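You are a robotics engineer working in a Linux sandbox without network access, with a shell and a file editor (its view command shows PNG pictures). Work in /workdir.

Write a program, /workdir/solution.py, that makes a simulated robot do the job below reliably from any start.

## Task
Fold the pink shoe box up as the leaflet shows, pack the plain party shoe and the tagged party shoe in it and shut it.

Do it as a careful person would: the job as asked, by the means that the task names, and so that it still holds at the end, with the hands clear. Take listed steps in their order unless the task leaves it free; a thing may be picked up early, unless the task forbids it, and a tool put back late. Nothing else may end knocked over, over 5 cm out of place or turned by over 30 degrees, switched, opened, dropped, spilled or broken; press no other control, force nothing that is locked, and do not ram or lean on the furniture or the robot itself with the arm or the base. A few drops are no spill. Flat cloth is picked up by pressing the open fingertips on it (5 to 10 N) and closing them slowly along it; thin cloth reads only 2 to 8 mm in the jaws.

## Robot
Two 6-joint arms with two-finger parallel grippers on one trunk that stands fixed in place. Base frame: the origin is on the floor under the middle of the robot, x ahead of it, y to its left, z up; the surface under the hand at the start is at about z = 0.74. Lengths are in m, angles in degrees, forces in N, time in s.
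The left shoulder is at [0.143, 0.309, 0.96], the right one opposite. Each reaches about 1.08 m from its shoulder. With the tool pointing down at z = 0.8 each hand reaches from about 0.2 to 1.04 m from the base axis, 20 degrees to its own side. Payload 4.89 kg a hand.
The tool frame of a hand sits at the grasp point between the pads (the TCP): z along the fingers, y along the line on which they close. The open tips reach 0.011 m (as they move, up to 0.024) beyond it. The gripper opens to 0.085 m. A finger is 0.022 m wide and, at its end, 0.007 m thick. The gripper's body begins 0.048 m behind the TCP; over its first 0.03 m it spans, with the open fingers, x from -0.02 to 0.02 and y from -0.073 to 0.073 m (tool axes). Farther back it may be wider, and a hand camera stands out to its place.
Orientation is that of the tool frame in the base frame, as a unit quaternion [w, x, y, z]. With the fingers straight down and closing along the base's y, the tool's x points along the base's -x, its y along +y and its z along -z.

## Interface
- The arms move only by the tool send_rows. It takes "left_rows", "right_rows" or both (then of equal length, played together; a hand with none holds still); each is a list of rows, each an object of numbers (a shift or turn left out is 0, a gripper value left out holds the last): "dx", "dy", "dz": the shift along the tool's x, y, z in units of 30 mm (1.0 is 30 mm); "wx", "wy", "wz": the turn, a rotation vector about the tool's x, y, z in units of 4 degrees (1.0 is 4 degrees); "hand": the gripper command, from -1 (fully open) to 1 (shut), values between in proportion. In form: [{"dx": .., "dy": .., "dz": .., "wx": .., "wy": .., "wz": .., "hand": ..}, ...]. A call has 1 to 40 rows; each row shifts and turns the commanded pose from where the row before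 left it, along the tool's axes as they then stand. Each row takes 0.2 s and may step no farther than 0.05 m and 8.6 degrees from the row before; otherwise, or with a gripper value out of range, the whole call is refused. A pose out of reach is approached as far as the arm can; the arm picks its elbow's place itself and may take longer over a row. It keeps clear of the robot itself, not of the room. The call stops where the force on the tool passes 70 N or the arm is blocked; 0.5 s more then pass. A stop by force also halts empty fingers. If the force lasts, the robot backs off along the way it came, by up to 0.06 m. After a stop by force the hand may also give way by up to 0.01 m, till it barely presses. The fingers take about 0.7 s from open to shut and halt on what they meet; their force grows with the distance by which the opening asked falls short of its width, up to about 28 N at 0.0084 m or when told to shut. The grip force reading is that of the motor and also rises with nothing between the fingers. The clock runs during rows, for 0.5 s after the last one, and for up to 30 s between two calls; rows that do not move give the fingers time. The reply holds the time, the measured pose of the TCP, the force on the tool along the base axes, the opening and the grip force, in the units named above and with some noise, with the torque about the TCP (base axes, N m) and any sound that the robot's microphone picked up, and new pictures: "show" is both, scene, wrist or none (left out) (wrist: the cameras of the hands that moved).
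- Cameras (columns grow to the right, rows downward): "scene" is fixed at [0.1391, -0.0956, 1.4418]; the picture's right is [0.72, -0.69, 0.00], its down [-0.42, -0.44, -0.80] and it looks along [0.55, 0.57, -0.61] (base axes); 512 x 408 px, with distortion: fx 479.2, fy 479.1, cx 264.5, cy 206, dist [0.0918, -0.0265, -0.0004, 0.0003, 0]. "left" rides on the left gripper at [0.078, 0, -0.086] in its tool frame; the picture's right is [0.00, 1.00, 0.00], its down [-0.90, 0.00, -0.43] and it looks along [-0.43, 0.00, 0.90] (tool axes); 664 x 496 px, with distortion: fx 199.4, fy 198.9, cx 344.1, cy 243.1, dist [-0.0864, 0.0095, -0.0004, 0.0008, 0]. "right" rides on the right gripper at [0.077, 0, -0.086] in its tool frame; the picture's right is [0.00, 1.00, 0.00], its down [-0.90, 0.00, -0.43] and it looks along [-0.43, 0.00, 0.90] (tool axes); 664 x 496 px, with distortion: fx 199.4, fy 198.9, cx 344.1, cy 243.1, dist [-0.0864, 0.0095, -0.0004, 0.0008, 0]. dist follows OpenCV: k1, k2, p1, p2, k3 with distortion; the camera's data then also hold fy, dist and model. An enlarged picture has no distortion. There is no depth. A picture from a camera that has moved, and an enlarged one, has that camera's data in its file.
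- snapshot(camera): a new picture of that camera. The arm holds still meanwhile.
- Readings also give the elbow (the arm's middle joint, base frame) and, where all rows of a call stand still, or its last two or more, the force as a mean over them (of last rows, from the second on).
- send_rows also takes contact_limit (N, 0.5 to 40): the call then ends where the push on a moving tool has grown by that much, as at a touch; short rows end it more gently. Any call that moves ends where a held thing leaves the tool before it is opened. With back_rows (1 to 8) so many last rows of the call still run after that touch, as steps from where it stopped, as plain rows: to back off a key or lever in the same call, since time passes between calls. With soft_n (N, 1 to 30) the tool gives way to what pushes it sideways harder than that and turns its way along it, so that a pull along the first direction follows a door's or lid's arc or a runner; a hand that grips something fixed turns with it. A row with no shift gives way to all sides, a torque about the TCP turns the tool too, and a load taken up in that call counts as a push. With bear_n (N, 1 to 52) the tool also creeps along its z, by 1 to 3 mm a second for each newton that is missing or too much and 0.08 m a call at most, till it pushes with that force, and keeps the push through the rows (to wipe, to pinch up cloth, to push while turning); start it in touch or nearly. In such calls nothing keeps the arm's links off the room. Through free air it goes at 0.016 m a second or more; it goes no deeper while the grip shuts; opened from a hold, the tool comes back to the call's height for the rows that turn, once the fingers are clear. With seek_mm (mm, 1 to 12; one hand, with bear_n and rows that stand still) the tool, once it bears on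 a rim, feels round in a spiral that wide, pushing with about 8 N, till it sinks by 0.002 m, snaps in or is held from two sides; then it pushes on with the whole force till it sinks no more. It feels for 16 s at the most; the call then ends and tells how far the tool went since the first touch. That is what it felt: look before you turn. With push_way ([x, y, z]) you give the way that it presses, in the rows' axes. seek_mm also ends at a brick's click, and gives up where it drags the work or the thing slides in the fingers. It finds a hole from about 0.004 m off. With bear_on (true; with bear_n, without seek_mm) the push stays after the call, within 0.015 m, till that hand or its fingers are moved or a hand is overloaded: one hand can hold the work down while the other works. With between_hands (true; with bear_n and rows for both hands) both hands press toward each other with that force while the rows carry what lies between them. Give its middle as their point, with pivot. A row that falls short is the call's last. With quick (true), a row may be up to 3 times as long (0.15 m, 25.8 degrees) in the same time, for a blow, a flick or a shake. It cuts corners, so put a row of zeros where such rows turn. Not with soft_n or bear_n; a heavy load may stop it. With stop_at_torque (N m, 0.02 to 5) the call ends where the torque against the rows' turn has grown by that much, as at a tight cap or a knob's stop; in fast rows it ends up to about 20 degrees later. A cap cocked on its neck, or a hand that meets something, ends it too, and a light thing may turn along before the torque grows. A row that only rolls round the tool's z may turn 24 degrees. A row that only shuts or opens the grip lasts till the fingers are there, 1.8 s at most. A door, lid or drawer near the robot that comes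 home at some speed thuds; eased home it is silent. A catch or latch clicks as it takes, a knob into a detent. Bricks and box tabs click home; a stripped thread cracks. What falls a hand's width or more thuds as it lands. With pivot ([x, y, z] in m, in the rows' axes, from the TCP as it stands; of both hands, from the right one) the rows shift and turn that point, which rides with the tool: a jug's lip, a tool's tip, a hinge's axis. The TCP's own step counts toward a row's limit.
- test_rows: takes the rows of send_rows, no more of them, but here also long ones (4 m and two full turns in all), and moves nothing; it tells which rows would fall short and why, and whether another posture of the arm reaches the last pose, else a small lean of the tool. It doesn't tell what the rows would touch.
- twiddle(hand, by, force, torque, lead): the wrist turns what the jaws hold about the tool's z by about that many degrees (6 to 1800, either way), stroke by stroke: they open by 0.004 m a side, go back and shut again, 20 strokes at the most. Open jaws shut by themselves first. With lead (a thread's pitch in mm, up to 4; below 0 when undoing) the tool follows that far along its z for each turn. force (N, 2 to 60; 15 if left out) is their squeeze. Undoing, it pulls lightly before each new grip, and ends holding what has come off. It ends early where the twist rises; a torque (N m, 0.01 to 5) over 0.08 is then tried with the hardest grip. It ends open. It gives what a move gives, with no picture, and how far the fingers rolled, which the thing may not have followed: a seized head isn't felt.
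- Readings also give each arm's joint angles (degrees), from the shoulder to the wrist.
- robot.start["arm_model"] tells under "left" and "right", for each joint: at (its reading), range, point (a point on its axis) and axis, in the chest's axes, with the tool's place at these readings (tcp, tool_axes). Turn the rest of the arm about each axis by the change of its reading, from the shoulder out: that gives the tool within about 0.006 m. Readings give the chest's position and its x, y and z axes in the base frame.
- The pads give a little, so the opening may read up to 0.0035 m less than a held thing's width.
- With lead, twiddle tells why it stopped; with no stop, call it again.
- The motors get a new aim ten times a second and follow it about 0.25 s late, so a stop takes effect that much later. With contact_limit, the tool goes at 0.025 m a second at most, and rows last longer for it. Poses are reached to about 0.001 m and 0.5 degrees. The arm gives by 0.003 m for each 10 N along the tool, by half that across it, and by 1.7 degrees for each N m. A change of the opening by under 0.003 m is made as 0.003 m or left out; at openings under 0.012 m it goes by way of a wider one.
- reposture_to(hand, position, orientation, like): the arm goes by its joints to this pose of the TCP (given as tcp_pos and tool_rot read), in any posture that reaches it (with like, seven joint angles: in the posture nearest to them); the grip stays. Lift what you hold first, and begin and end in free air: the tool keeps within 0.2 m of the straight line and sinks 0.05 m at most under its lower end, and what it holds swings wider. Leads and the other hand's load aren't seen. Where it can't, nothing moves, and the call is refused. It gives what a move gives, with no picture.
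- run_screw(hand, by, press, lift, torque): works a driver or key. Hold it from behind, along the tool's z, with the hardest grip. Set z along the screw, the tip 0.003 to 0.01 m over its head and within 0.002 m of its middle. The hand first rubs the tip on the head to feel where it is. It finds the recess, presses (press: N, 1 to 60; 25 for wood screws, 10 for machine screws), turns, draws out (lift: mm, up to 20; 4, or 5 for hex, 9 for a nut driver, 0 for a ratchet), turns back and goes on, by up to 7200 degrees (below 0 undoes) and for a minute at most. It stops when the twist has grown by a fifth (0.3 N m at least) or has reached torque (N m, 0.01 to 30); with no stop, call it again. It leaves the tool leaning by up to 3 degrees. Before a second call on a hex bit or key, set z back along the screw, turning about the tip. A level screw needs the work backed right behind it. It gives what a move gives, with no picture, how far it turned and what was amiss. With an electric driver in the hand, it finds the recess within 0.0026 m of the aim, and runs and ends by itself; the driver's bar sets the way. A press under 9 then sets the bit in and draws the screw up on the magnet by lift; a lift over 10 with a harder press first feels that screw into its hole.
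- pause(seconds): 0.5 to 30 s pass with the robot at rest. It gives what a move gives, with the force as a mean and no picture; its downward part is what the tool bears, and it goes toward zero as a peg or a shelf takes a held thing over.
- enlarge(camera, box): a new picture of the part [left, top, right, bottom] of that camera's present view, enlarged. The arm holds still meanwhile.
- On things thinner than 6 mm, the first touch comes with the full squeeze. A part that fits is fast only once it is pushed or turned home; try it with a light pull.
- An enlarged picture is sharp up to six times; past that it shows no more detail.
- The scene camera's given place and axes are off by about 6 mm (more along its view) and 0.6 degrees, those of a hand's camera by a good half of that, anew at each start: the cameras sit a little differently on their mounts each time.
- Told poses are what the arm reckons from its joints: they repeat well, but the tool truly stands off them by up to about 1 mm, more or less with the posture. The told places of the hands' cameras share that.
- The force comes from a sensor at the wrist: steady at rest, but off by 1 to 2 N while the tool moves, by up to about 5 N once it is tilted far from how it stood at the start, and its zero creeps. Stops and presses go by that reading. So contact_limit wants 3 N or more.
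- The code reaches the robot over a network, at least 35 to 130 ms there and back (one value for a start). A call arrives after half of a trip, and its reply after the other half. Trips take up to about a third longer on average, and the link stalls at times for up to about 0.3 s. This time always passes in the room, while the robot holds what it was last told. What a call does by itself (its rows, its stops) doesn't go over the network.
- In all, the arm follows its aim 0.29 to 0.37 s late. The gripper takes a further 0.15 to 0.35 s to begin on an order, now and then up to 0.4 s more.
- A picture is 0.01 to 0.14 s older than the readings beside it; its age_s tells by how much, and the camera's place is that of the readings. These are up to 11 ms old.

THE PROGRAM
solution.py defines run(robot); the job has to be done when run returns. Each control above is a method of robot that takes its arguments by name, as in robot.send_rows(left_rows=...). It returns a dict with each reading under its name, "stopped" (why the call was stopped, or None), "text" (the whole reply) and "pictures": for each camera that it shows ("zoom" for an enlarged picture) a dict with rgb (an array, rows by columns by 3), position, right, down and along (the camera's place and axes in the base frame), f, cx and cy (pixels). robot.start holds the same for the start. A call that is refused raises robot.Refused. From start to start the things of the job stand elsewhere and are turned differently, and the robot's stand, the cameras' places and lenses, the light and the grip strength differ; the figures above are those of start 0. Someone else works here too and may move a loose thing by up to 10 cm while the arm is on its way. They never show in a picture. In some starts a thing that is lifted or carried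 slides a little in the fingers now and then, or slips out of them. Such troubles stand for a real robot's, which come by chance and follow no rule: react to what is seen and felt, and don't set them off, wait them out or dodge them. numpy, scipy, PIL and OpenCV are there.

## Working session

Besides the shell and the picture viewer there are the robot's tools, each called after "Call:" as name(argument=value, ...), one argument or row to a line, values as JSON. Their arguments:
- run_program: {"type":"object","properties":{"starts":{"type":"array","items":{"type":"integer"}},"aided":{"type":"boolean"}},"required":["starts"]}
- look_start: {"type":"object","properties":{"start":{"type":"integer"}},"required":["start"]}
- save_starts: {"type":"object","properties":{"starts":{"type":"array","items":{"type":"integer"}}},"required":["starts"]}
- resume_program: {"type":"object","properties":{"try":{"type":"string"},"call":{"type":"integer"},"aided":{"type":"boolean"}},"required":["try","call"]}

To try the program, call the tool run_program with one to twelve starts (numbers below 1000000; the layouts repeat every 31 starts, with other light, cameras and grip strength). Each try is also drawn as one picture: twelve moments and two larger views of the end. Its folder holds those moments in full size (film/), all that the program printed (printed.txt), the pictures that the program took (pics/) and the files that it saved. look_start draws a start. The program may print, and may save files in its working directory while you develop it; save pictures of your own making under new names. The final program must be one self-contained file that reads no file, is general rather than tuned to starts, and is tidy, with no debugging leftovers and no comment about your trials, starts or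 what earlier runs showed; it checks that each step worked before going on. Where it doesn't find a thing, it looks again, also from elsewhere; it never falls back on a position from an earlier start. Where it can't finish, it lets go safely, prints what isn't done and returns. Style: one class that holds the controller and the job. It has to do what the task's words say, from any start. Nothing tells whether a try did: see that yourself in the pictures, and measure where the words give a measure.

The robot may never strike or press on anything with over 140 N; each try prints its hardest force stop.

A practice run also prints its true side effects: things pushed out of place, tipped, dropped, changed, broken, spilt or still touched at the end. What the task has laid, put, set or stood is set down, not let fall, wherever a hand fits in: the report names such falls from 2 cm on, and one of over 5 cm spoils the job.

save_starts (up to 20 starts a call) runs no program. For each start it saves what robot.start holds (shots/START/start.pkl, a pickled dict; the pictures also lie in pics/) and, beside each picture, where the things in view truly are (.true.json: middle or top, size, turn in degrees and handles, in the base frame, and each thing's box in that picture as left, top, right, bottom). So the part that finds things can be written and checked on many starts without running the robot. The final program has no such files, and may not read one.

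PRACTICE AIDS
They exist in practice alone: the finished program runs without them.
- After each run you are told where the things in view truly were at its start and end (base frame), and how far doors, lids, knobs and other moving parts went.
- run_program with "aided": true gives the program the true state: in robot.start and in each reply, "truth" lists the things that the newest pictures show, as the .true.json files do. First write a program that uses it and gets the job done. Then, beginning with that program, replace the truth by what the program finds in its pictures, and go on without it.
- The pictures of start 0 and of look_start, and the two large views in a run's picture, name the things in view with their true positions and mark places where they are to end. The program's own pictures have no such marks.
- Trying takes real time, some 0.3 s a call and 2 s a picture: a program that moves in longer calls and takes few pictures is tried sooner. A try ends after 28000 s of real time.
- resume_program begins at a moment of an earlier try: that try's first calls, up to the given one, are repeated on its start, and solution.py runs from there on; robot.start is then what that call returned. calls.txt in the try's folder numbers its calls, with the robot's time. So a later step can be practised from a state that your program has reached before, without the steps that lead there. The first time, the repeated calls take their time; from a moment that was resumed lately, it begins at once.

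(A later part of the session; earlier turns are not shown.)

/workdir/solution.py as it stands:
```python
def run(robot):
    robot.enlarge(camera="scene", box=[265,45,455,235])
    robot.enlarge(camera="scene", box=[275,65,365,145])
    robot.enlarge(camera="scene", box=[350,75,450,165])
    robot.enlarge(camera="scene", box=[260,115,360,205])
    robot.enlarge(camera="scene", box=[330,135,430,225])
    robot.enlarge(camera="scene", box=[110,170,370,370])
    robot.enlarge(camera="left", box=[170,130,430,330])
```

View /workdir/pics/m_scene.png

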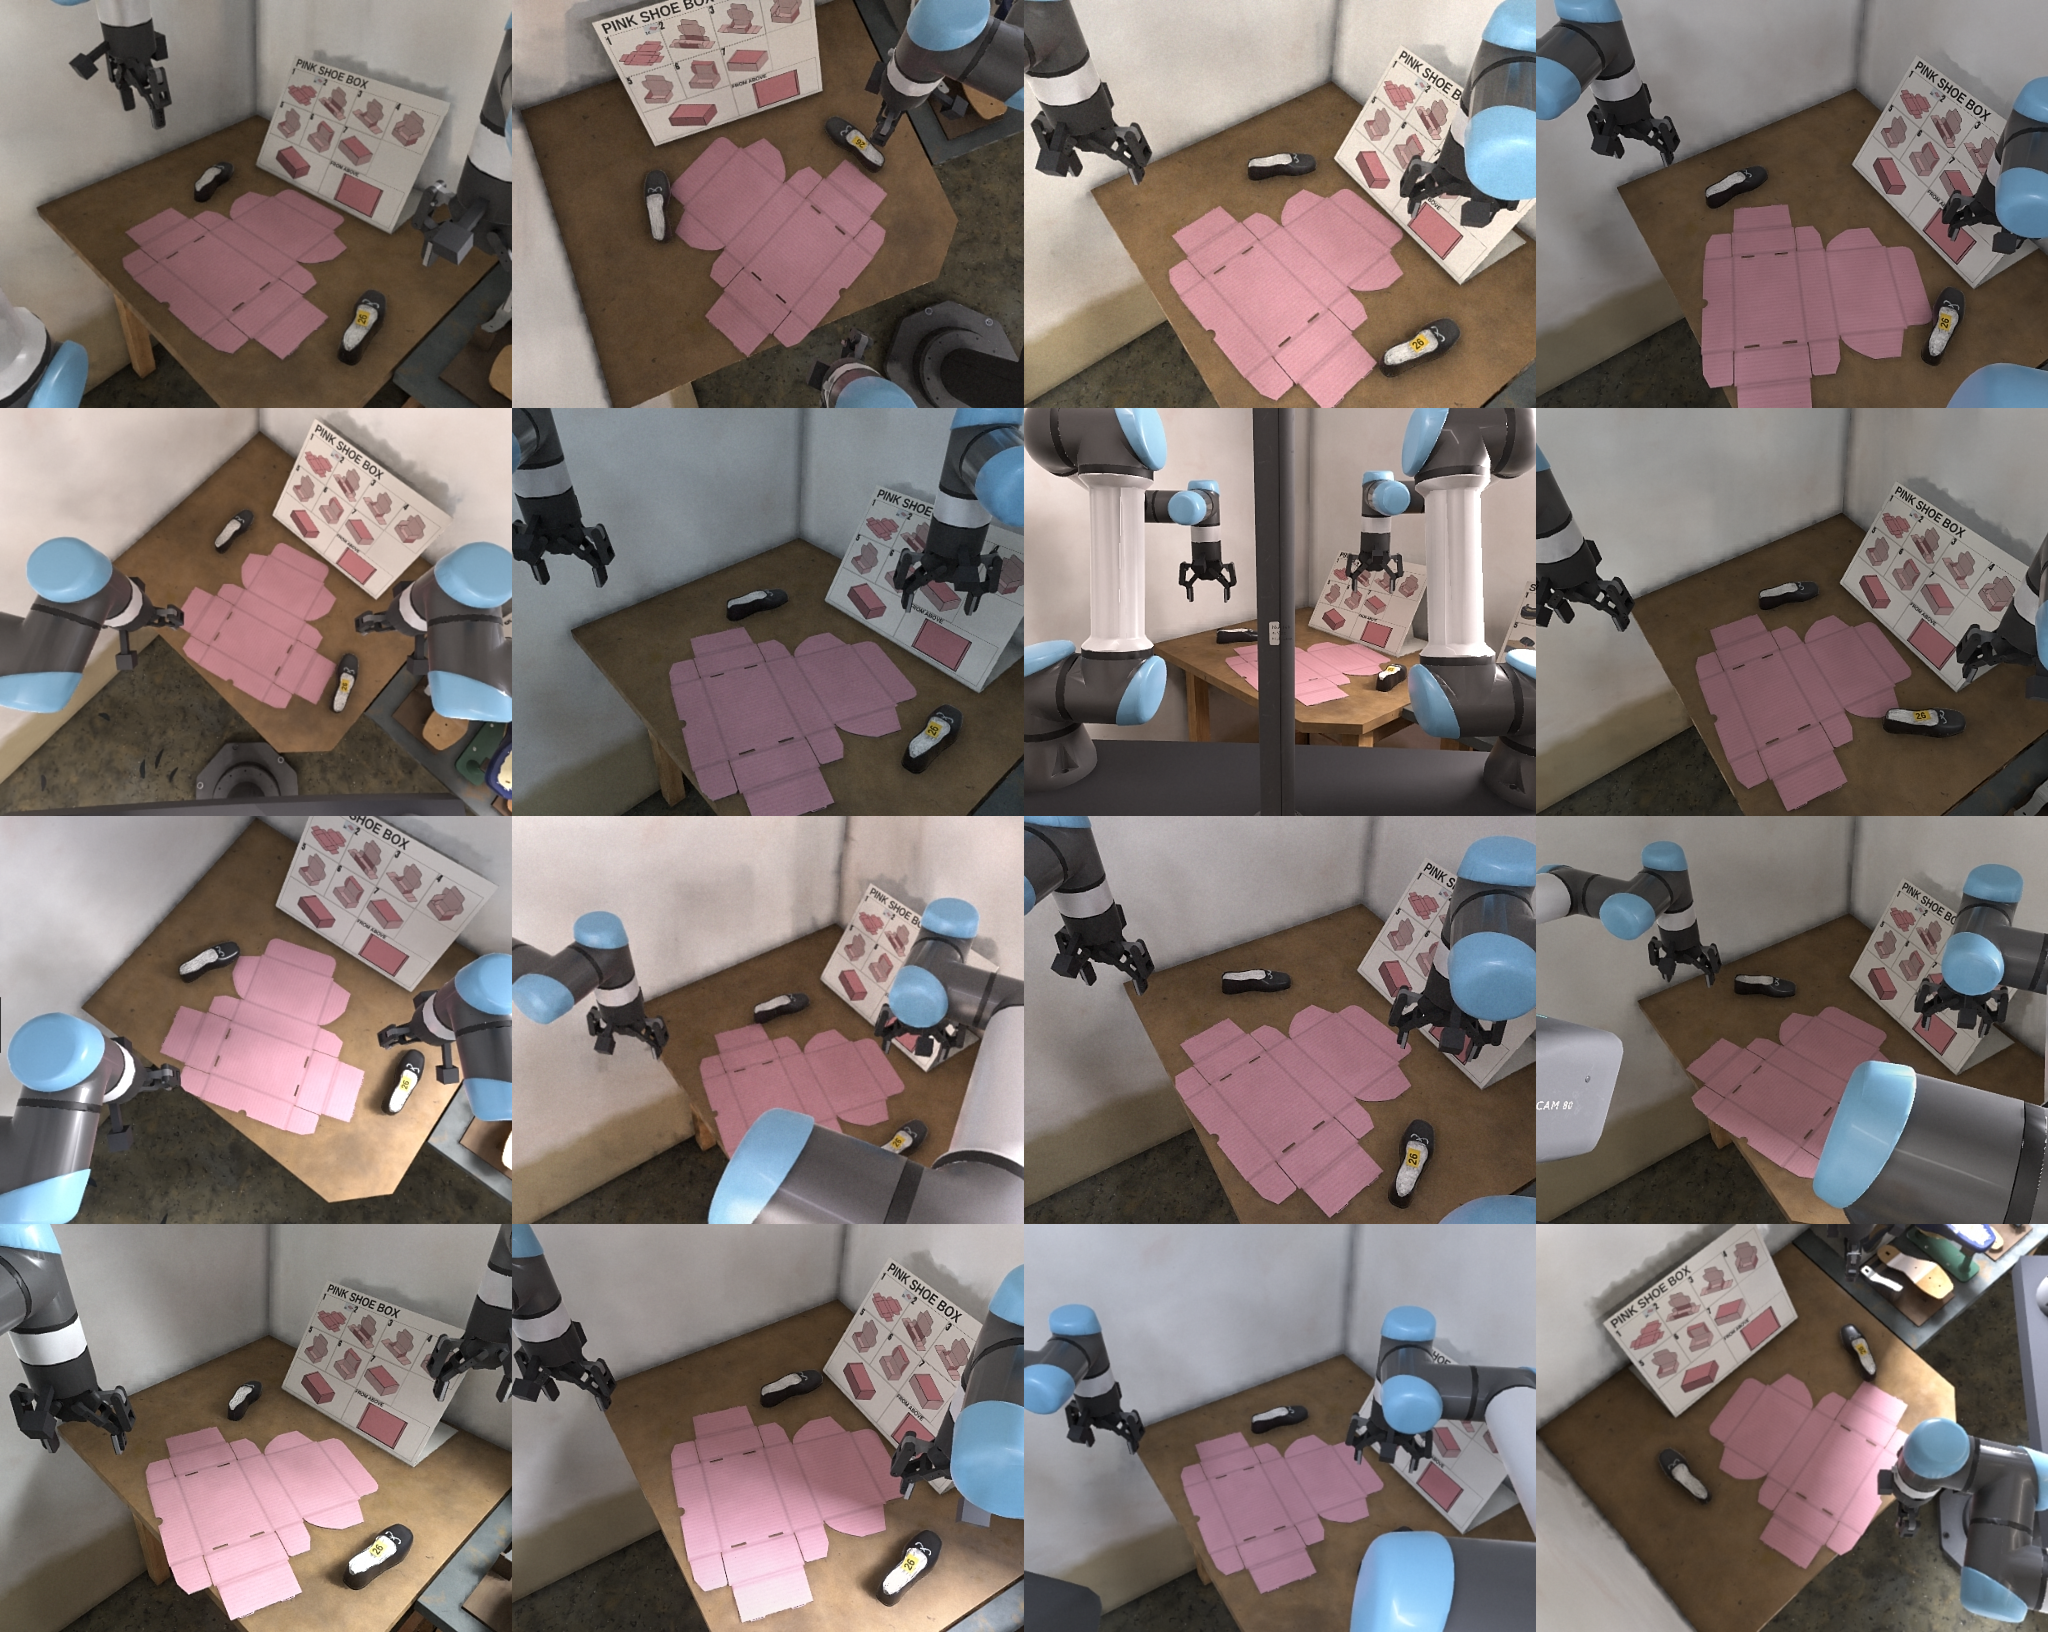

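```bash
cd /workdir; python3 -c "
import cv2,numpy as np
ims=[cv2.resize(cv2.imread(f'runs/002_start0/pics/00{i}_zoom.png'),(1024,820),interpolation=cv2.INTER_CUBIC) for i in (2,3,4,5)]
cv2.imwrite('pics/leaf.png',np.vstack([np.hstack(ims[:2]),np.hstack(ims[2:])]))"
```

```text
(no output)
```

View /workdir/pics/leaf.png

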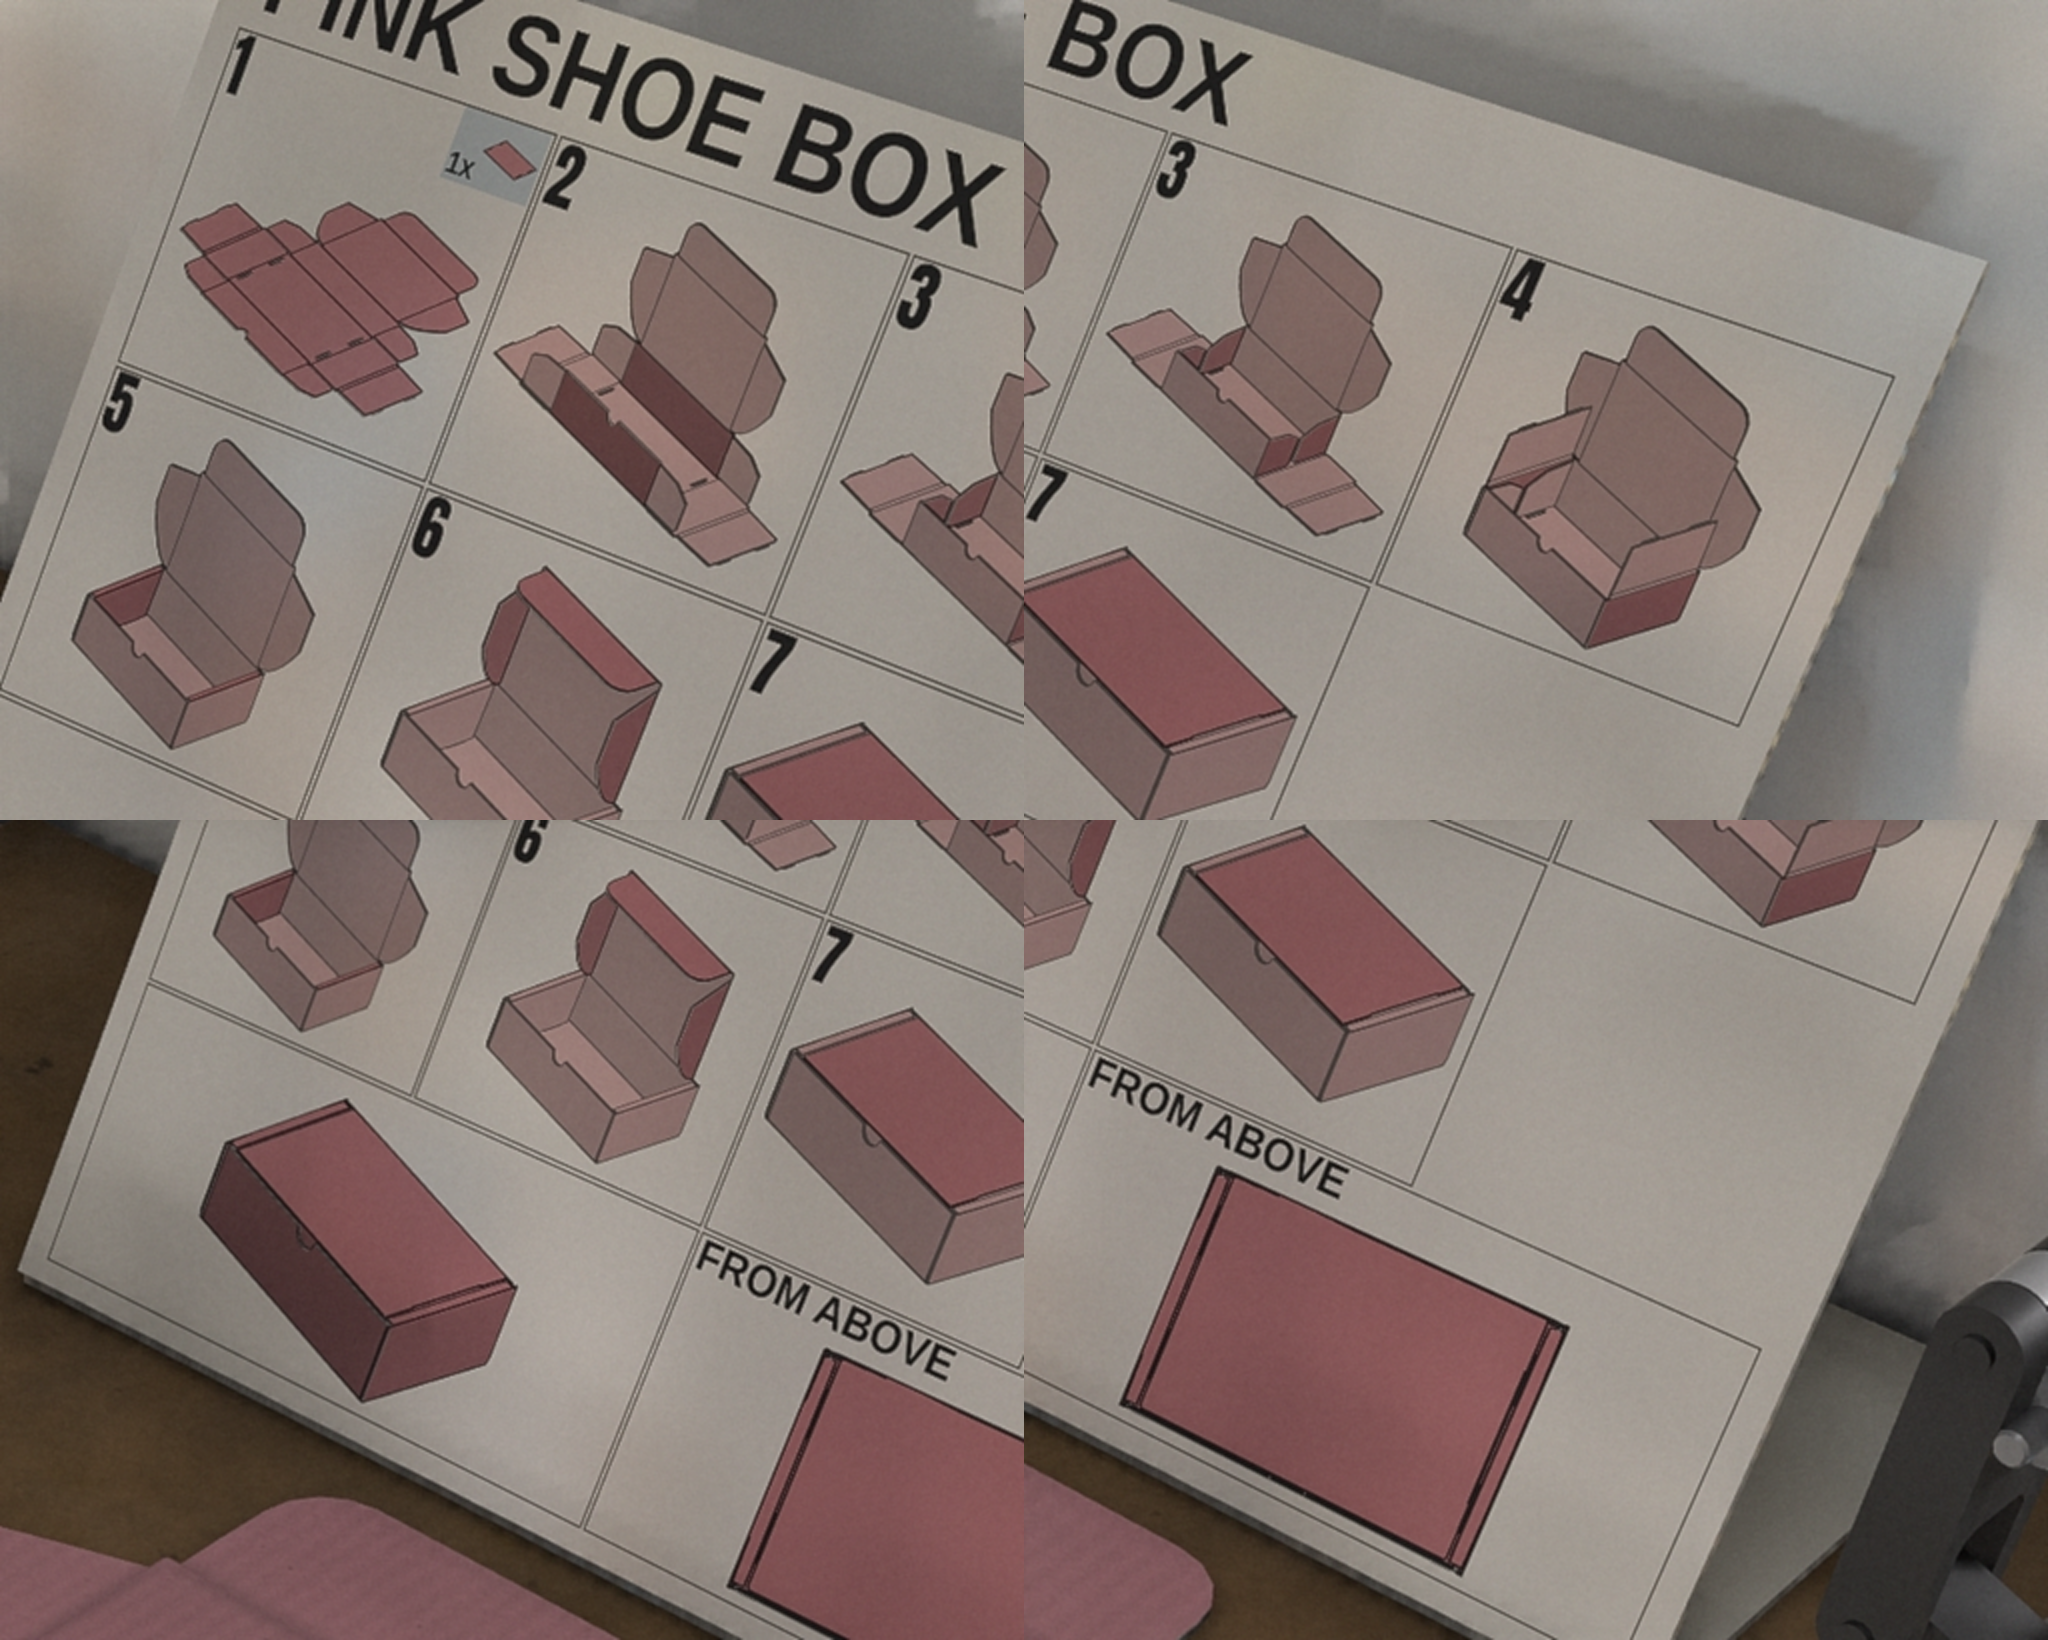

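View /workdir/runs/002_start0/film.png

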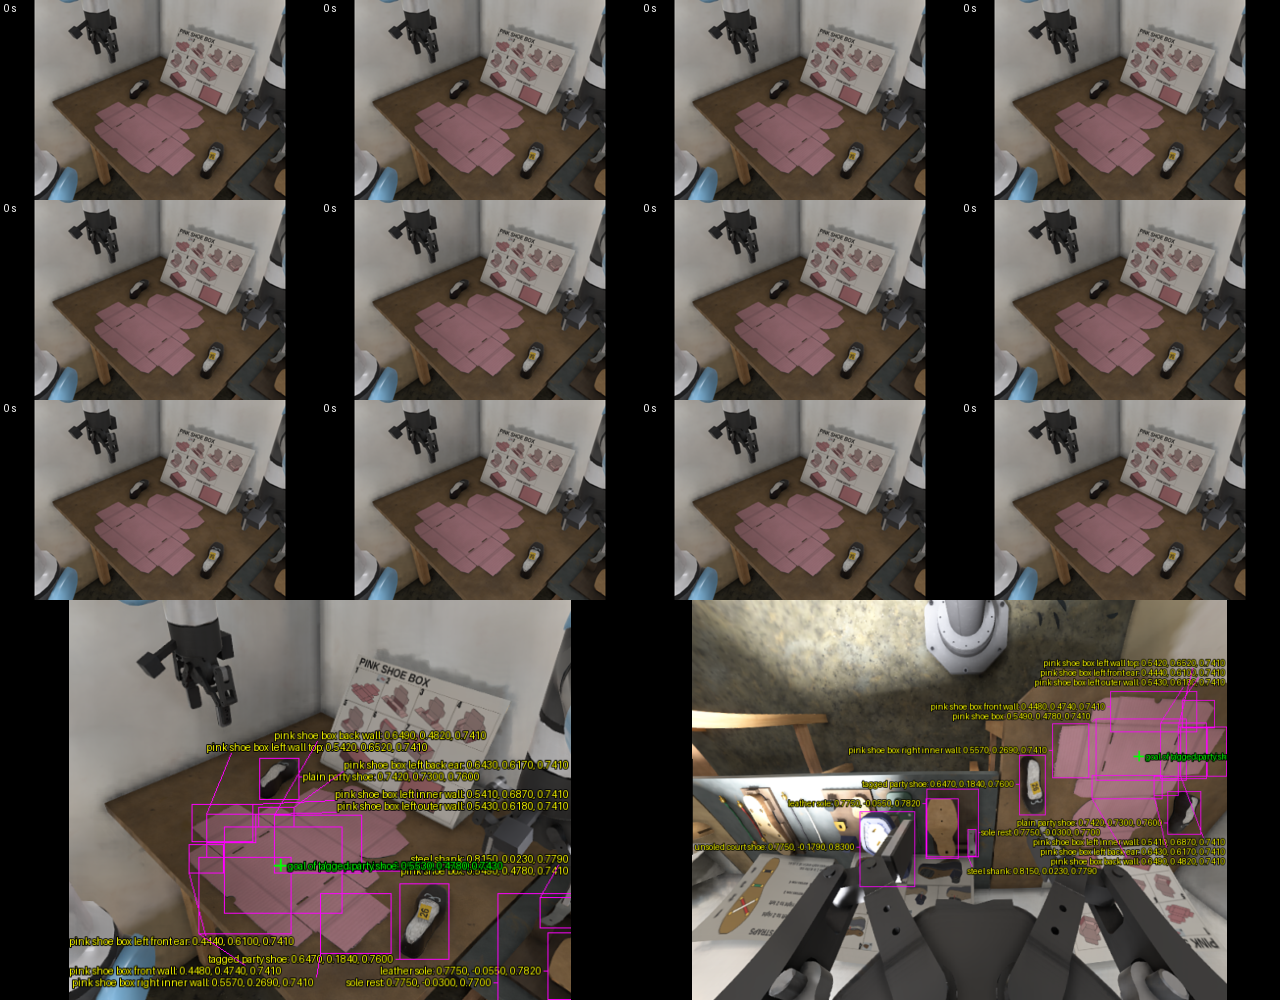

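```bash
cd /workdir; mkdir -p dev; cat > dev/geo.py <<'E'
import json,glob,numpy as np,collections,pickle
acc=collections.defaultdict(list)
for s in range(16):
    d={}
    for f in glob.glob(f'shots/{s}/pics/*.true.json'):
        for t in json.load(open(f))['things']: d[t['name']]=t
    b=d['pink shoe box']; c=np.array(b['centre']); a=np.radians(b['yaw']+90)
    R=np.array([[np.cos(a),np.sin(a),0],[-np.sin(a),np.cos(a),0],[0,0,1]])
    c[2]=0.74
    for k,t in d.items():
        if 'pivot' in t:
            acc[k].append(np.r_[R@(np.array(t['pivot'])-c),R@(np.array(t['centre'])-c)])
    st=pickle.load(open(f'shots/{s}/start.pkl','rb'))
    out=[f'{s:2d} c={c[:2]} a={np.degrees(a):.0f}']
    for k in ['plain party shoe','tagged party shoe','leaflet']:
        if k in d: out.append(f"{k[:5]} {np.round((R@(np.array(d[k]['centre'])-c))[:2],3)} {d[k]['yaw']-np.degrees(a):.0f}")
    for h in('left','right'):
        p=np.array(st['arm_model'][h]['point'][0])+st['chest position']
        out.append(f"{h} {np.round((R@(p-c))[:2],2)}")
    print('  '.join(out)); print('       ',st['chest position'],st['left_tcp_pos'],st['right_tcp_pos'],st['left_tool_rot'],st['left_joint angles'],st['right_joint angles'])
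    if 'leaflet' in d: print('      ',d['leaflet'])
for k,v in acc.items(): print(k,len(v),np.round(np.mean(v,0)*1000,1))
E
python3 dev/geo.py; python3 -c "import mujoco" ; python3 -c "import numpy,scipy,cv2,PIL;print(numpy.__version__,scipy.__version__,cv2.__version__)"; python3 -c "import matplotlib"; which gcc g++ cc
```

```text
 0 c=[0.549 0.478] a=2  plain [0.202 0.245] 23  tagge [ 0.088 -0.297] 15  left [-0.49 -0.04]  right [-0.52 -0.88]
        [0.0001, -0.0, 0.96] [0.4975, 0.5789, 1.0777] [0.5601, 0.0191, 1.0551] [0.0, 0.0, 1.0, -0.001] [-36.7, -5.5, 0.0, 104.8, 99.3, 89.9, -36.7] [29.7, 22.6, 0.0, 75.4, 98.1, 90.0, 29.7]
 1 c=[ 0.676 -0.088] a=-18  plain [0.309 0.13 ] -39  tagge [ 0.068 -0.281] -6  left [-0.74  0.29]  right [-0.48 -0.51]
        [0.0001, 0.0, 0.96] [0.5534, 0.0895, 1.0242] [0.6317, -0.341, 1.0175] [0.001, 0.0, 1.0, 0.0] [20.8, 13.8, 0.0, 92.0, 105.8, 90.0, 20.8] [-5.5, 11.8, 0.0, 95.5, 107.3, 90.0, -5.5]
 2 c=[ 0.627 -0.085] a=-39  plain [0.248 0.233] -26  tagge [ 0.139 -0.272] -14  leafl [ 0.431 -0.05 ] -98  left [-0.76  0.04]  right [-0.23 -0.62]
        [-0.0, -0.0, 0.96] [0.6122, 0.1367, 1.0712] [0.6282, -0.3582, 1.0576] [0.001, 0.0, 1.0, 0.0] [14.7, 16.1, 0.0, 82.1, 98.2, 90.1, 14.7] [-7.4, 9.7, 0.0, 92.0, 101.8, 89.9, -7.3]
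       {'name': 'leaflet', 'centre': [0.93, -0.395, 0.873], 'size': [0.42, 0.193, 0.265], 'yaw': -137.0, 'tilt': 0, 'foot_top_z': [0.74, 1.005], 'box': [-6, 234, 234, 432]}
 3 c=[0.614 0.001] a=-71  plain [-0.055  0.305] 35  tagge [ 0.336 -0.101] 55  leafl [0.417 0.203] -64  left [-0.58 -0.39]  right [ 0.22 -0.66]
        [0.0001, 0.0001, 0.9598] [0.7055, 0.2412, 1.0102] [0.6798, -0.3629, 0.9725] [0.0, 0.0, 1.0, 0.0] [3.9, 24.4, 0.0, 79.6, 104.0, 90.0, 3.9] [-7.2, 19.7, 0.0, 92.1, 111.9, 90.0, -7.1]
       {'name': 'leaflet', 'centre': [0.942, -0.327, 0.873], 'size': [0.42, 0.193, 0.265], 'yaw': -135.0, 'tilt': 0, 'foot_top_z': [0.74, 1.005], 'box': [-13, 210, 223, 467]}
 4 c=[ 0.564 -0.064] a=-32  plain [0.277 0.234] -6  tagge [ 0.027 -0.278] 8  left [-0.68  0.14]  right [-0.24 -0.57]
        [0.0, -0.0001, 0.96] [0.5467, 0.125, 1.075] [0.5231, -0.335, 1.0773] [0.0, 0.0, 1.0, 0.0] [17.6, 8.9, 0.0, 90.3, 99.2, 90.0, 17.6] [-6.2, -4.8, 0.0, 104.2, 99.5, 89.9, -6.2]
 5 c=[0.692 0.069] a=-65  plain [0.12  0.306] 15  tagge [ 0.279 -0.19 ] 27  leafl [0.45  0.106] -70  left [-0.59 -0.42]  right [ 0.18 -0.78]
        [-0.0, -0.0001, 0.96] [0.7001, 0.3498, 1.011] [0.6949, -0.238, 0.992] [0.0, 0.0, 1.0, 0.0] [-5.8, 20.9, 0.0, 84.5, 105.4, 90.0, -5.8] [4.3, 23.9, 0.0, 83.2, 107.0, 90.0, 4.3]
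       {'name': 'leaflet', 'centre': [0.978, -0.294, 0.873], 'size': [0.42, 0.193, 0.265], 'yaw': -135.0, 'tilt': 0, 'foot_top_z': [0.74, 1.005], 'box': [-17, 229, 202, 477]}
 6 c=[0.691 0.047] a=-58  plain [-0.002  0.315] -9  tagge [ 0.226 -0.207] 32  left [-0.65 -0.34]  right [ 0.06 -0.78]
        [0.0001, -0.0001, 0.9599] [0.5864, 0.2388, 0.983] [0.6261, -0.1933, 1.0035] [-0.001, 0.0, 1.0, 0.0] [5.0, 10.8, 0.0, 102.1, 112.8, 90.0, 5.1] [9.1, 16.7, 0.0, 91.3, 108.0, 90.0, 9.2]
 7 c=[ 0.69  -0.004] a=-54  plain [0.161 0.261] -1  tagge [ 0.267 -0.199] -24  left [-0.71 -0.26]  right [-0.03 -0.75]
        [-0.0001, 0.0001, 0.96] [0.5915, 0.2409, 1.0598] [0.6016, -0.3886, 1.0556] [0.0, 0.001, 1.0, 0.0] [4.8, 8.2, 0.0, 93.4, 101.6, 90.0, 4.7] [-11.0, 5.8, 0.0, 96.8, 102.6, 90.0, -10.9]
 8 c=[ 0.699 -0.057] a=-28  plain [0.198 0.215] -37  tagge [ 0.067 -0.33 ] -11  left [-0.79  0.12]  right [-0.39 -0.62]
        [0.0001, 0.0002, 0.9599] [0.6278, 0.1539, 1.0477] [0.6564, -0.3333, 0.9754] [0.002, 0.0, 1.0, 0.0] [12.8, 17.4, 0.0, 83.8, 101.4, 90.0, 12.8] [-4.5, 17.1, 0.0, 95.1, 112.2, 90.0, -4.6]
 9 c=[ 0.675 -0.14 ] a=-59  plain [0.133 0.269] 11  tagge [ 0.225 -0.223] 21  left [-0.8  -0.24]  right [-0.08 -0.67]
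        [0.0001, 0.0003, 0.96] [0.552, 0.0959, 1.0023] [0.595, -0.4257, 1.0675] [0.0, 0.0, 1.0, 0.0] [20.2, 14.1, 0.0, 95.0, 109.0, 90.0, 20.2] [-15.1, 4.5, 0.0, 96.4, 100.8, 90.0, -15.1]
10 c=[ 0.659 -0.012] a=-36  plain [0.177 0.292] -28  tagge [ 0.114 -0.258] 24  left [-0.74 -0.  ]  right [-0.24 -0.68]
        [-0.0001, 0.0001, 0.96] [0.6589, 0.2519, 0.9892] [0.649, -0.2733, 0.998] [0.0, 0.0, 1.0, 0.0] [3.2, 18.9, 0.0, 90.6, 109.5, 90.0, 3.2] [1.3, 16.6, 0.0, 92.4, 109.0, 90.1, 1.2]
11 c=[ 0.534 -0.047] a=-26  plain [0.269 0.268] -55  tagge [ 0.02  -0.284] -20  left [-0.63  0.21]  right [-0.26 -0.54]
        [-0.0001, 0.0001, 0.9601] [0.6433, 0.1709, 0.9789] [0.518, -0.37, 1.0557] [0.0, 0.001, 1.0, 0.001] [10.9, 21.0, 0.0, 89.3, 110.3, 90.1, 10.9] [-10.7, -5.7, 0.0, 108.2, 102.6, 90.0, -10.7]
12 c=[0.664 0.011] a=-66  plain [0.166 0.313] 48  tagge [ 0.22  -0.231] 18  left [-0.62 -0.39]  right [ 0.15 -0.73]
        [-0.0001, -0.0, 0.96] [0.5323, 0.1756, 1.0103] [0.6396, -0.3919, 1.0369] [0.0, 0.0, 1.0, 0.0] [12.7, 6.0, 0.0, 103.4, 109.5, 90.0, 12.7] [-10.6, 11.6, 0.0, 92.8, 104.4, 90.0, -10.6]
13 c=[ 0.664 -0.038] a=-59  plain [0.18  0.257] 17  tagge [ 0.248 -0.233] 29  left [-0.7  -0.28]  right [ 0.02 -0.71]
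        [0.0, 0.0001, 0.96] [0.6355, 0.2283, 0.987] [0.5313, -0.3535, 1.0747] [0.0, 0.0, 1.0, 0.0] [5.6, 17.1, 0.0, 93.5, 110.5, 90.0, 5.6] [-8.4, -4.0, 0.0, 103.9, 100.0, 89.9, -8.2]
14 c=[0.704 0.084] a=-53  plain [0.178 0.238] 5  tagge [ 0.221 -0.26 ] 18  left [-0.66 -0.31]  right [ 0.02 -0.82]
        [-0.0001, -0.0002, 0.96] [0.5894, 0.3249, 0.9868] [0.6057, -0.2135, 1.0485] [0.0, 0.001, 1.0, 0.0] [-4.3, 8.0, 0.0, 104.8, 112.9, 90.0, -4.3] [7.5, 11.6, 0.0, 91.0, 102.6, 90.0, 7.5]
15 c=[0.63  0.035] a=-30  plain [0.296 0.21 ] -13  tagge [ 0.113 -0.302] -38  left [-0.69  0.05]  right [-0.27 -0.68]
        [-0.0001, 0.0001, 0.9598] [0.5285, 0.1846, 1.0674] [0.6227, -0.3369, 1.0491] [-0.001, 0.001, 1.0, -0.001] [11.8, 3.0, 0.0, 98.0, 100.9, 89.9, 11.7] [-5.2, 9.6, 0.0, 93.4, 103.0, 90.0, -5.3]
pink shoe box left outer wall 15 [-1.000e-01  1.083e+02  1.100e+00  0.000e+00  1.401e+02  1.100e+00]
pink shoe box left front ear 16 [-101.2  105.1    1.1  -99.2  136.3    1.1]
pink shoe box left wall top 13 [  0.2 171.5   1.    0.2 175.    1. ]
pink shoe box left inner wall 11 [  0.6 178.2   1.    0.4 209.4   1. ]
pink shoe box front wall 16 [ -69.     0.2    1.1 -100.3    0.3    1.1]
pink shoe box left back ear 3 [100.8 104.9   1.   98.8 136.3   1. ]
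pink shoe box back wall 6 [ 69.    0.2   1.  100.6   0.2   1. ]
pink shoe box right inner wall 14 [-2.000e-01 -1.780e+02  1.100e+00 -3.000e-01 -2.091e+02  1.100e+00]
pink shoe box right wall top 11 [  -0.4 -171.1    1.1   -0.4 -174.8    1.1]
pink shoe box right outer wall 9 [-2.000e-01 -1.082e+02  1.100e+00 -1.000e-01 -1.399e+02  1.100e+00]
pink shoe box right back ear 13 [ 101.1 -104.9    1.1   98.9 -136.1    1.1]
pink shoe box right front ear 8 [-101.6 -104.5    1.1  -99.7 -135.6    1.1]
pink shoe box right lid wing 14 [ 197.5  -97.2    1.1  201.1 -120.9    1.1]
pink shoe box lid 7 [1.321e+02 0.000e+00 1.100e+00 1.996e+02 1.000e-01 1.100e+00]
pink shoe box tuck flap 5 [266.7  -0.4   1.  294.6  -0.5   1. ]
pink shoe box left lid wing 3 [198.4  96.6   1.  202.  120.1   1. ]
2.3.5 1.16.1 4.12.0Traceback (most recent call last):
  File "<string>", line 1, in <module>
    import matplotlib
ModuleNotFoundError: No module named 'matplotlib'
which: no gcc in (/usr/local/sbin:/usr/local/bin:/usr/sbin:/usr/bin:/sbin:/bin)
which: no g++ in (/usr/local/sbin:/usr/local/bin:/usr/sbin:/usr/bin:/sbin:/bin)
which: no cc in (/usr/local/sbin:/usr/local/bin:/usr/sbin:/usr/bin:/sbin:/bin)
```

```bash
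cd /workdir; python3 -c "import mujoco; print(mujoco.__version__)"; python3 -c "
import importlib.metadata as m
print(sorted((d.metadata['Name'],d.version) for d in m.distributions()))"
cat > dev/rect.py <<'E'
import json,glob,numpy as np,pickle,cv2,sys
def project(cam,P):
    d=P-cam['position']; z=d@cam['along']; x=d@cam['right']/z; y=d@cam['down']/z
    if 'dist' in cam:
        k1,k2,p1,p2,k3=cam['dist']; r2=x*x+y*y; g=1+r2*(k1+r2*(k2+r2*k3))
        x,y=x*g+2*p1*x*y+p2*(r2+2*x*x),y*g+p1*(r2+2*y*y)+2*p2*x*y
    return np.stack([cam['f']*x+cam['cx'],cam.get('fy',cam['f'])*y+cam['cy']],-1)
def load(png):
    cam={k:(np.array(v) if isinstance(v,list) else v) for k,v in json.load(open(png[:-4]+'.json')).items()}
    cam['rgb']=cv2.imread(png)[:,:,::-1]; return cam
def rect(cam,c,a,ur=(-.2,.4),vr=(-.35,.35),res=0.0005,z=0.743):
    u=np.arange(ur[1],ur[0],-res); v=np.arange(vr[1],vr[0],-res)
    V,U=np.meshgrid(v,u)
    P=np.stack([c[0]+U*np.cos(a)-V*np.sin(a),c[1]+U*np.sin(a)+V*np.cos(a),0*U+z],-1)
    m=project(cam,P).astype(np.float32)
    return cv2.remap(np.ascontiguousarray(cam['rgb']),m[...,0],m[...,1],cv2.INTER_CUBIC)
if __name__=='__main__':
    im=rect(load('runs/002_start0/pics/006_zoom.png'),(0.549,0.478),np.radians(2.2))
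    cv2.imwrite('pics/rect.png',im[:,:,::-1])
E
python3 dev/rect.py
```

```text
3.10.0
[('PyOpenGL', '3.1.10'), ('absl-py', '2.2.2'), ('etils', '1.12.0'), ('fsspec', '2024.12.0'), ('glfw', '2.10.0'), ('importlib_resources', '6.4.4'), ('mujoco', '3.10.0'), ('numpy', '2.3.5'), ('opencv-python-headless', '4.12.0.88'), ('pillow', '12.3.0'), ('scipy', '1.16.1'), ('typing_extensions', '4.15.0'), ('zipp', '3.21.0')]
```

View /workdir/pics/rect.png

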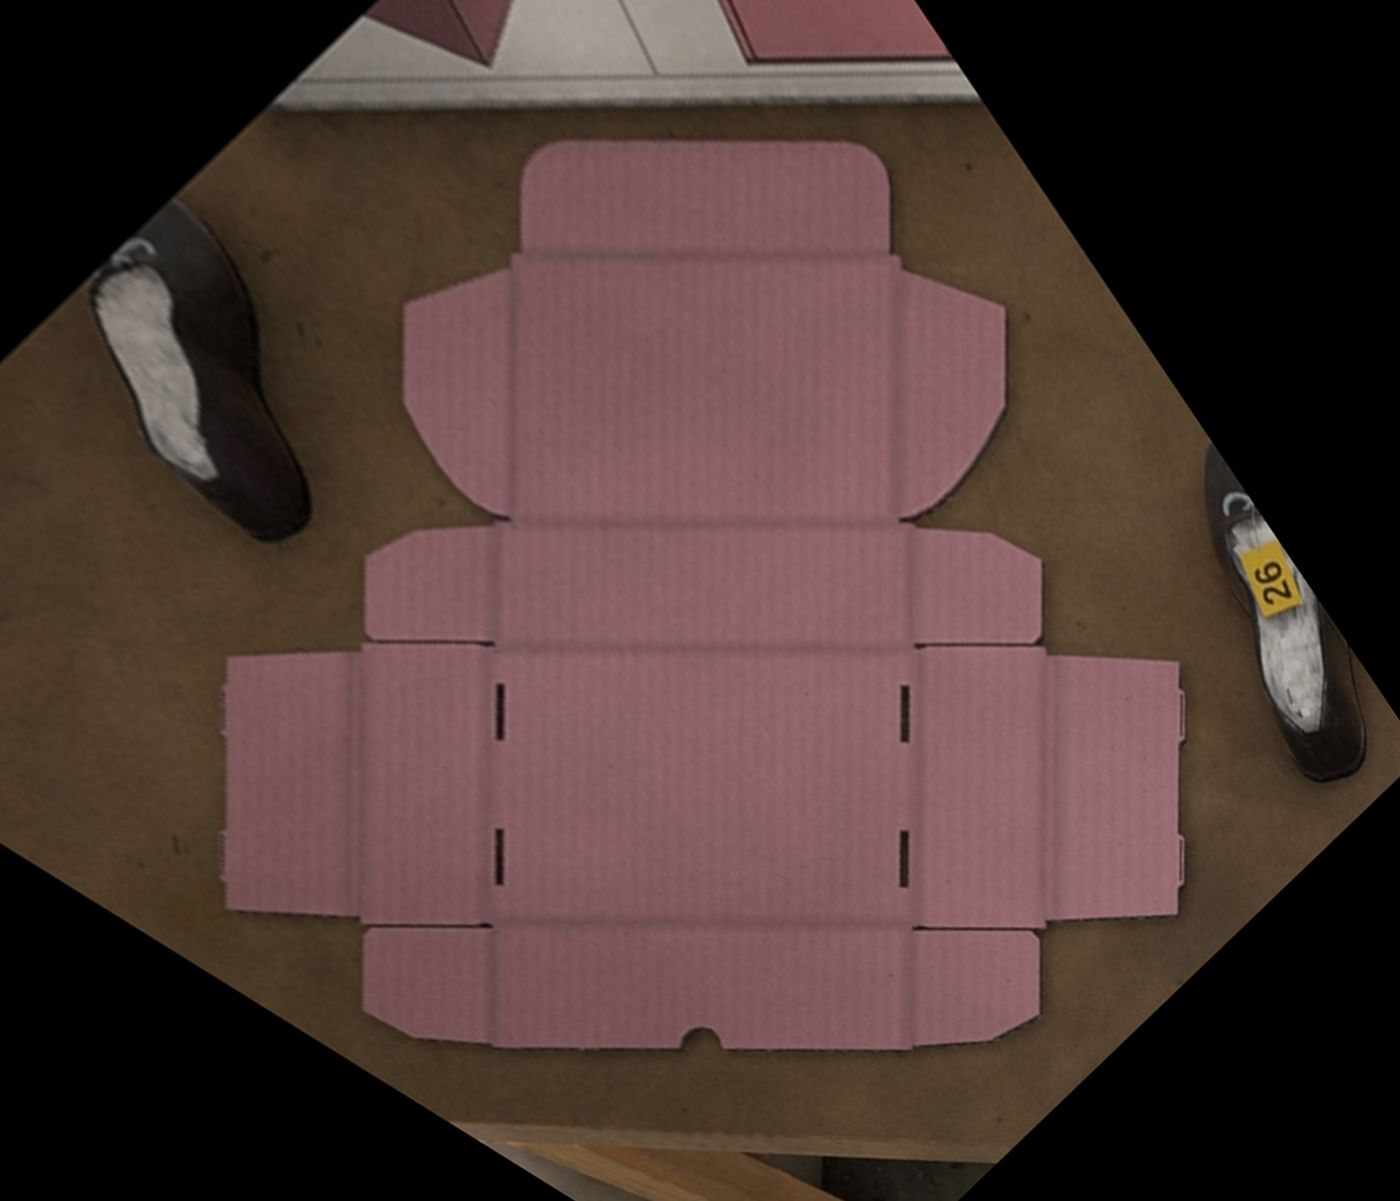

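```bash
cd /workdir; cat > dev/lib.py <<'E'
import numpy as np, cv2
from scipy.spatial.transform import Rotation as Rot
np.set_printoptions(precision=4, suppress=True, linewidth=200)
def A(*x): return np.array(x,float)
def unit(v): v=np.array(v,float); return v/np.linalg.norm(v)
def rot(axis,deg): return Rot.from_rotvec(unit(axis)*np.radians(deg)).as_matrix()
def quat2R(q): return Rot.from_quat([q[1],q[2],q[3],q[0]]).as_matrix()
def frame(z,x):
    z=unit(z); x=np.array(x,float); x=unit(x-z*(x@z)); return np.column_stack([x,np.cross(z,x),z])
def tip_len(w):
    y=-0.0057+w/2
    return 0.011+np.sqrt(0.0575**2-y*y)-0.044
def project(cam,P):
    d=P-cam['position']; z=d@cam['along']; x=d@cam['right']/z; y=d@cam['down']/z
    if 'dist' in cam:
        k1,k2,p1,p2,k3=cam['dist']; r2=x*x+y*y; g=1+r2*(k1+r2*(k2+r2*k3))
        x,y=x*g+2*p1*x*y+p2*(r2+2*x*x),y*g+p1*(r2+2*y*y)+2*p2*x*y
    return np.stack([cam['f']*x+cam['cx'],cam.get('fy',cam['f'])*y+cam['cy']],-1)
H=('left','right')
class Dev:
    def __init__(s,robot,box=None):
        s.r=robot; s.last=robot.start; s.cmd={}; s.w={}; s.n=0
        for h in H: s.sync(h); s.w[h]=min(0.085,s.last[h+'_gripper_width'])
        s.scene=None
        if box: s.setbox(*box)
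        else: s.truebox(robot.start)
    def setbox(s,x,y,a): s.c=A(x,y,0.74); s.B=rot([0,0,1],a)
    def truebox(s,rep):
        for t in s.things(rep):
            if t['name']=='pink shoe box': s.setbox(t['centre'][0],t['centre'][1],t['yaw']+90)
    def things(s,rep):
        t=rep.get('truth') or []
        return t['things'] if isinstance(t,dict) else t
    def sync(s,h): s.cmd[h]=(np.array(s.last[h+'_tcp_pos']),quat2R(s.last[h+'_tool_rot']))
    def P(s,u,v,z,R,w=0.0):
        "TCP pose from the fingertip's place (mm, box frame) and the tool's axes (box frame)"
        Rw=s.B@R; return (s.c+s.B@(A(u,v,z)/1000)-Rw[:,2]*tip_len(w),Rw,w)
    def tip(s,h):
        R=quat2R(s.last[h+'_tool_rot']); p=np.array(s.last[h+'_tcp_pos'])+R[:,2]*tip_len(s.last[h+'_gripper_width'])
        return s.B.T@(p-s.c)*1000
    def F(s,h): return s.B.T@np.array(s.last[h+'_force'])
    def go(s,left=None,right=None,step=0.03,turn=8,tag='',hold=0,**kw):
        paths={h:(p if isinstance(p,list) else [p]) for h,p in(('left',left),('right',right)) if p is not None}
        n=max(len(p) for p in paths.values())
        for p in paths.values(): p+= [p[-1]]*(n-len(p))
        rows={h:[] for h in paths}; cur={h:s.cmd[h]+(s.w[h],) for h in paths}
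        for i in range(n):
            k=1
            for h in paths:
                k=max(k,int(np.ceil(np.linalg.norm(paths[h][i][0]-cur[h][0])/step-1e-6)),int(np.ceil(np.degrees(Rot.from_matrix(cur[h][1].T@paths[h][i][1]).magnitude())/turn-1e-6)))
            for h in paths:
                p0,R0,w0=cur[h]; p1,R1,w1=paths[h][i]; rv=Rot.from_matrix(R0.T@R1).as_rotvec()/k; R=R0
                for j in range(k):
                    d=R.T@(p1-p0)/k/0.03; e=np.degrees(rv)/4; w=w0+(w1-w0)*(j+1)/k
                    rows[h].append(dict(dx=d[0],dy=d[1],dz=d[2],wx=e[0],wy=e[1],wz=e[2],hand=float(np.clip(1-2*w/0.085,-1,1))))
                    R=R@Rot.from_rotvec(rv).as_matrix()
                cur[h]=paths[h][i]
        for h in paths: rows[h]+=[{}]*hold
        N=len(next(iter(rows.values())))
        for h in paths: s.cmd[h]=cur[h][:2]; s.w[h]=cur[h][2]
        for i in range(0,N,40):
            s.last=s.r.send_rows(**{h+'_rows':[{a:float(b) for a,b in r.items()} for r in rows[h][i:i+40]] for h in paths},**kw); s.n+=1
            if s.last['stopped']:
                for h in paths: s.sync(h)
                break
        s.say(tag,paths); return s.last
    def say(s,tag,hs=H):
        out=f"[{s.n}] {s.last['clock']:.1f} {tag}"
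        for h in hs:
            out+=f" | {h[0]} tip {np.round(s.tip(h),1)} F {np.round(s.F(h),1)} w {s.last[h+'_gripper_width']*1000:.1f} err {np.round(s.B.T@(np.array(s.last[h+'_tcp_pos'])-s.cmd[h][0])*1000,1)}"
        if s.last['stopped']: out+=' STOP '+str(s.last['stopped'])
        for l in s.last['text'].split('\n'):
            if 'sound' in l or 'click' in l or 'short' in l: out+=' ## '+l
        print(out)
    def state(s,rep,tag=''):
        o=[]
        for t in s.things(rep):
            nm=t['name']
            if 'now' in t and 'pink' in nm: o.append(''.join(w[0] for w in nm.split()[3:]).upper()+f"={t['now']:.0f}")
            elif nm=='pink shoe box': o.insert(0,f"box {np.round(s.B.T@(A(*t['centre'])-s.c)*1000,0)} yaw {t['yaw']} tilt {t['tilt']}")
        print('    TRUTH',tag,' '.join(o))
    def look(s,tag='',cam='scene',at=(0,0,40),size=0.2):
        if cam=='scene':
            if s.scene is None:
                s.scene=s.r.start.get('pictures',{}).get('scene')
                if s.scene is None: s.scene=s.r.snapshot(camera='scene')['pictures']['scene']; s.n+=1
            c=s.scene; P=s.c+s.B@A(*at)/1000; m=project(c,P); r=size*c['f']/np.linalg.norm(P-c['position'])
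            b=[max(0,m[0]-r),max(0,m[1]-r*.8),min(511,m[0]+r),min(407,m[1]+r*.8)]
            rep=s.r.enlarge(camera='scene',box=[int(x) for x in b]); pic=rep['pictures']['zoom']
        else:
            rep=s.r.snapshot(camera=cam); pic=rep['pictures'][cam]
        s.n+=1; s.state(rep,tag)
        im=np.ascontiguousarray(pic['rgb'][:,:,::-1]); cv2.putText(im,f'{s.n} {tag}',(5,18),0,0.6,(0,255,255),2)
        cv2.imwrite(f'v_{s.n:03d}.png',im); return rep
E
cat > dev/mk.sh <<'E'
#!/bin/sh
cd /workdir; cat dev/lib.py "$@" > solution.py
E
chmod +x dev/mk.sh
cat > dev/sheet.py <<'E'
import sys,glob,cv2,numpy as np,os
d=sys.argv[1] if len(sys.argv)>1 and sys.argv[1]!='-' else max(glob.glob('/workdir/runs/*'),key=lambda p:int(os.path.basename(p).split('_')[0]))
fs=sorted(glob.glob(d+'/**/v_*.png',recursive=True))
if len(sys.argv)>2: fs=eval('fs['+sys.argv[2]+']')
print(d,len(fs))
if fs:
    n=len(fs); cols=2 if n<=4 else 3 if n<=9 else 4
    W={2:640,3:512,4:440}[cols]; Hh=int(W*.8)
    ims=[cv2.resize(cv2.imread(f),(W,Hh),interpolation=cv2.INTER_AREA) for f in fs]
    ims=[np.clip(255*(i/255.)**0.75,0,255).astype(np.uint8) for i in ims]
    ims+=[ims[0]*0]*(-n%cols)
    cv2.imwrite('/workdir/pics/sheet.png',np.vstack([np.hstack(ims[i:i+cols]) for i in range(0,len(ims),cols)]))
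if len(sys.argv)<=2: print(open(d+'/printed.txt').read())
E
cat > dev/e1.py <<'E'
def run(robot):
    d=Dev(robot); print(type(robot.start['truth']), d.c, d.B)
    D=A(0,0,-1)
    # right hand holds the base, leaning to the right
    RR=frame(rot([1,0,0],30)@D,[0,-1,0.001])
    RR=frame(rot([1,0,0],30)@D,[-1,0,0])
    RL=frame(rot([0,1,0],-10)@D,[0,-1,0])
    d.go(left=d.P(-145,40,60,RL),right=d.P(20,-50,60,RR),tag='above')
    print(d.last['text'])
    d.go(right=d.P(20,-50,15,RR),left=d.P(-145,40,10,RL))
    d.go(right=d.P(20,-50,-5,RR),contact_limit=6,step=0.002,tag='touch')
    print(d.last['text'])
    d.go(right=d.cmd['right']+(0,),hold=2,tag='still')
    d.go(left=d.P(-145,40,-5,RL),contact_limit=4,step=0.002,tag='touch')
    d.go(left=d.cmd['left']+(0,),hold=2,tag='still')
    p,R=d.cmd['left']
    for i in range(3):
        p=p+A(0,0,-0.001); d.go(left=(p,R,0),hold=2,tag='press')
    for i in range(5):
        p=p+A(0,0,0.001); d.go(left=(p,R,0),hold=2,tag='ease')
    d.say('both')
    d.look('a'); d.look('l','left'); d.look('r','right'); d.look('b',at=(-135,40,10),size=0.08)
E
dev/mk.sh dev/e1.py
```

```text
(no output)
```

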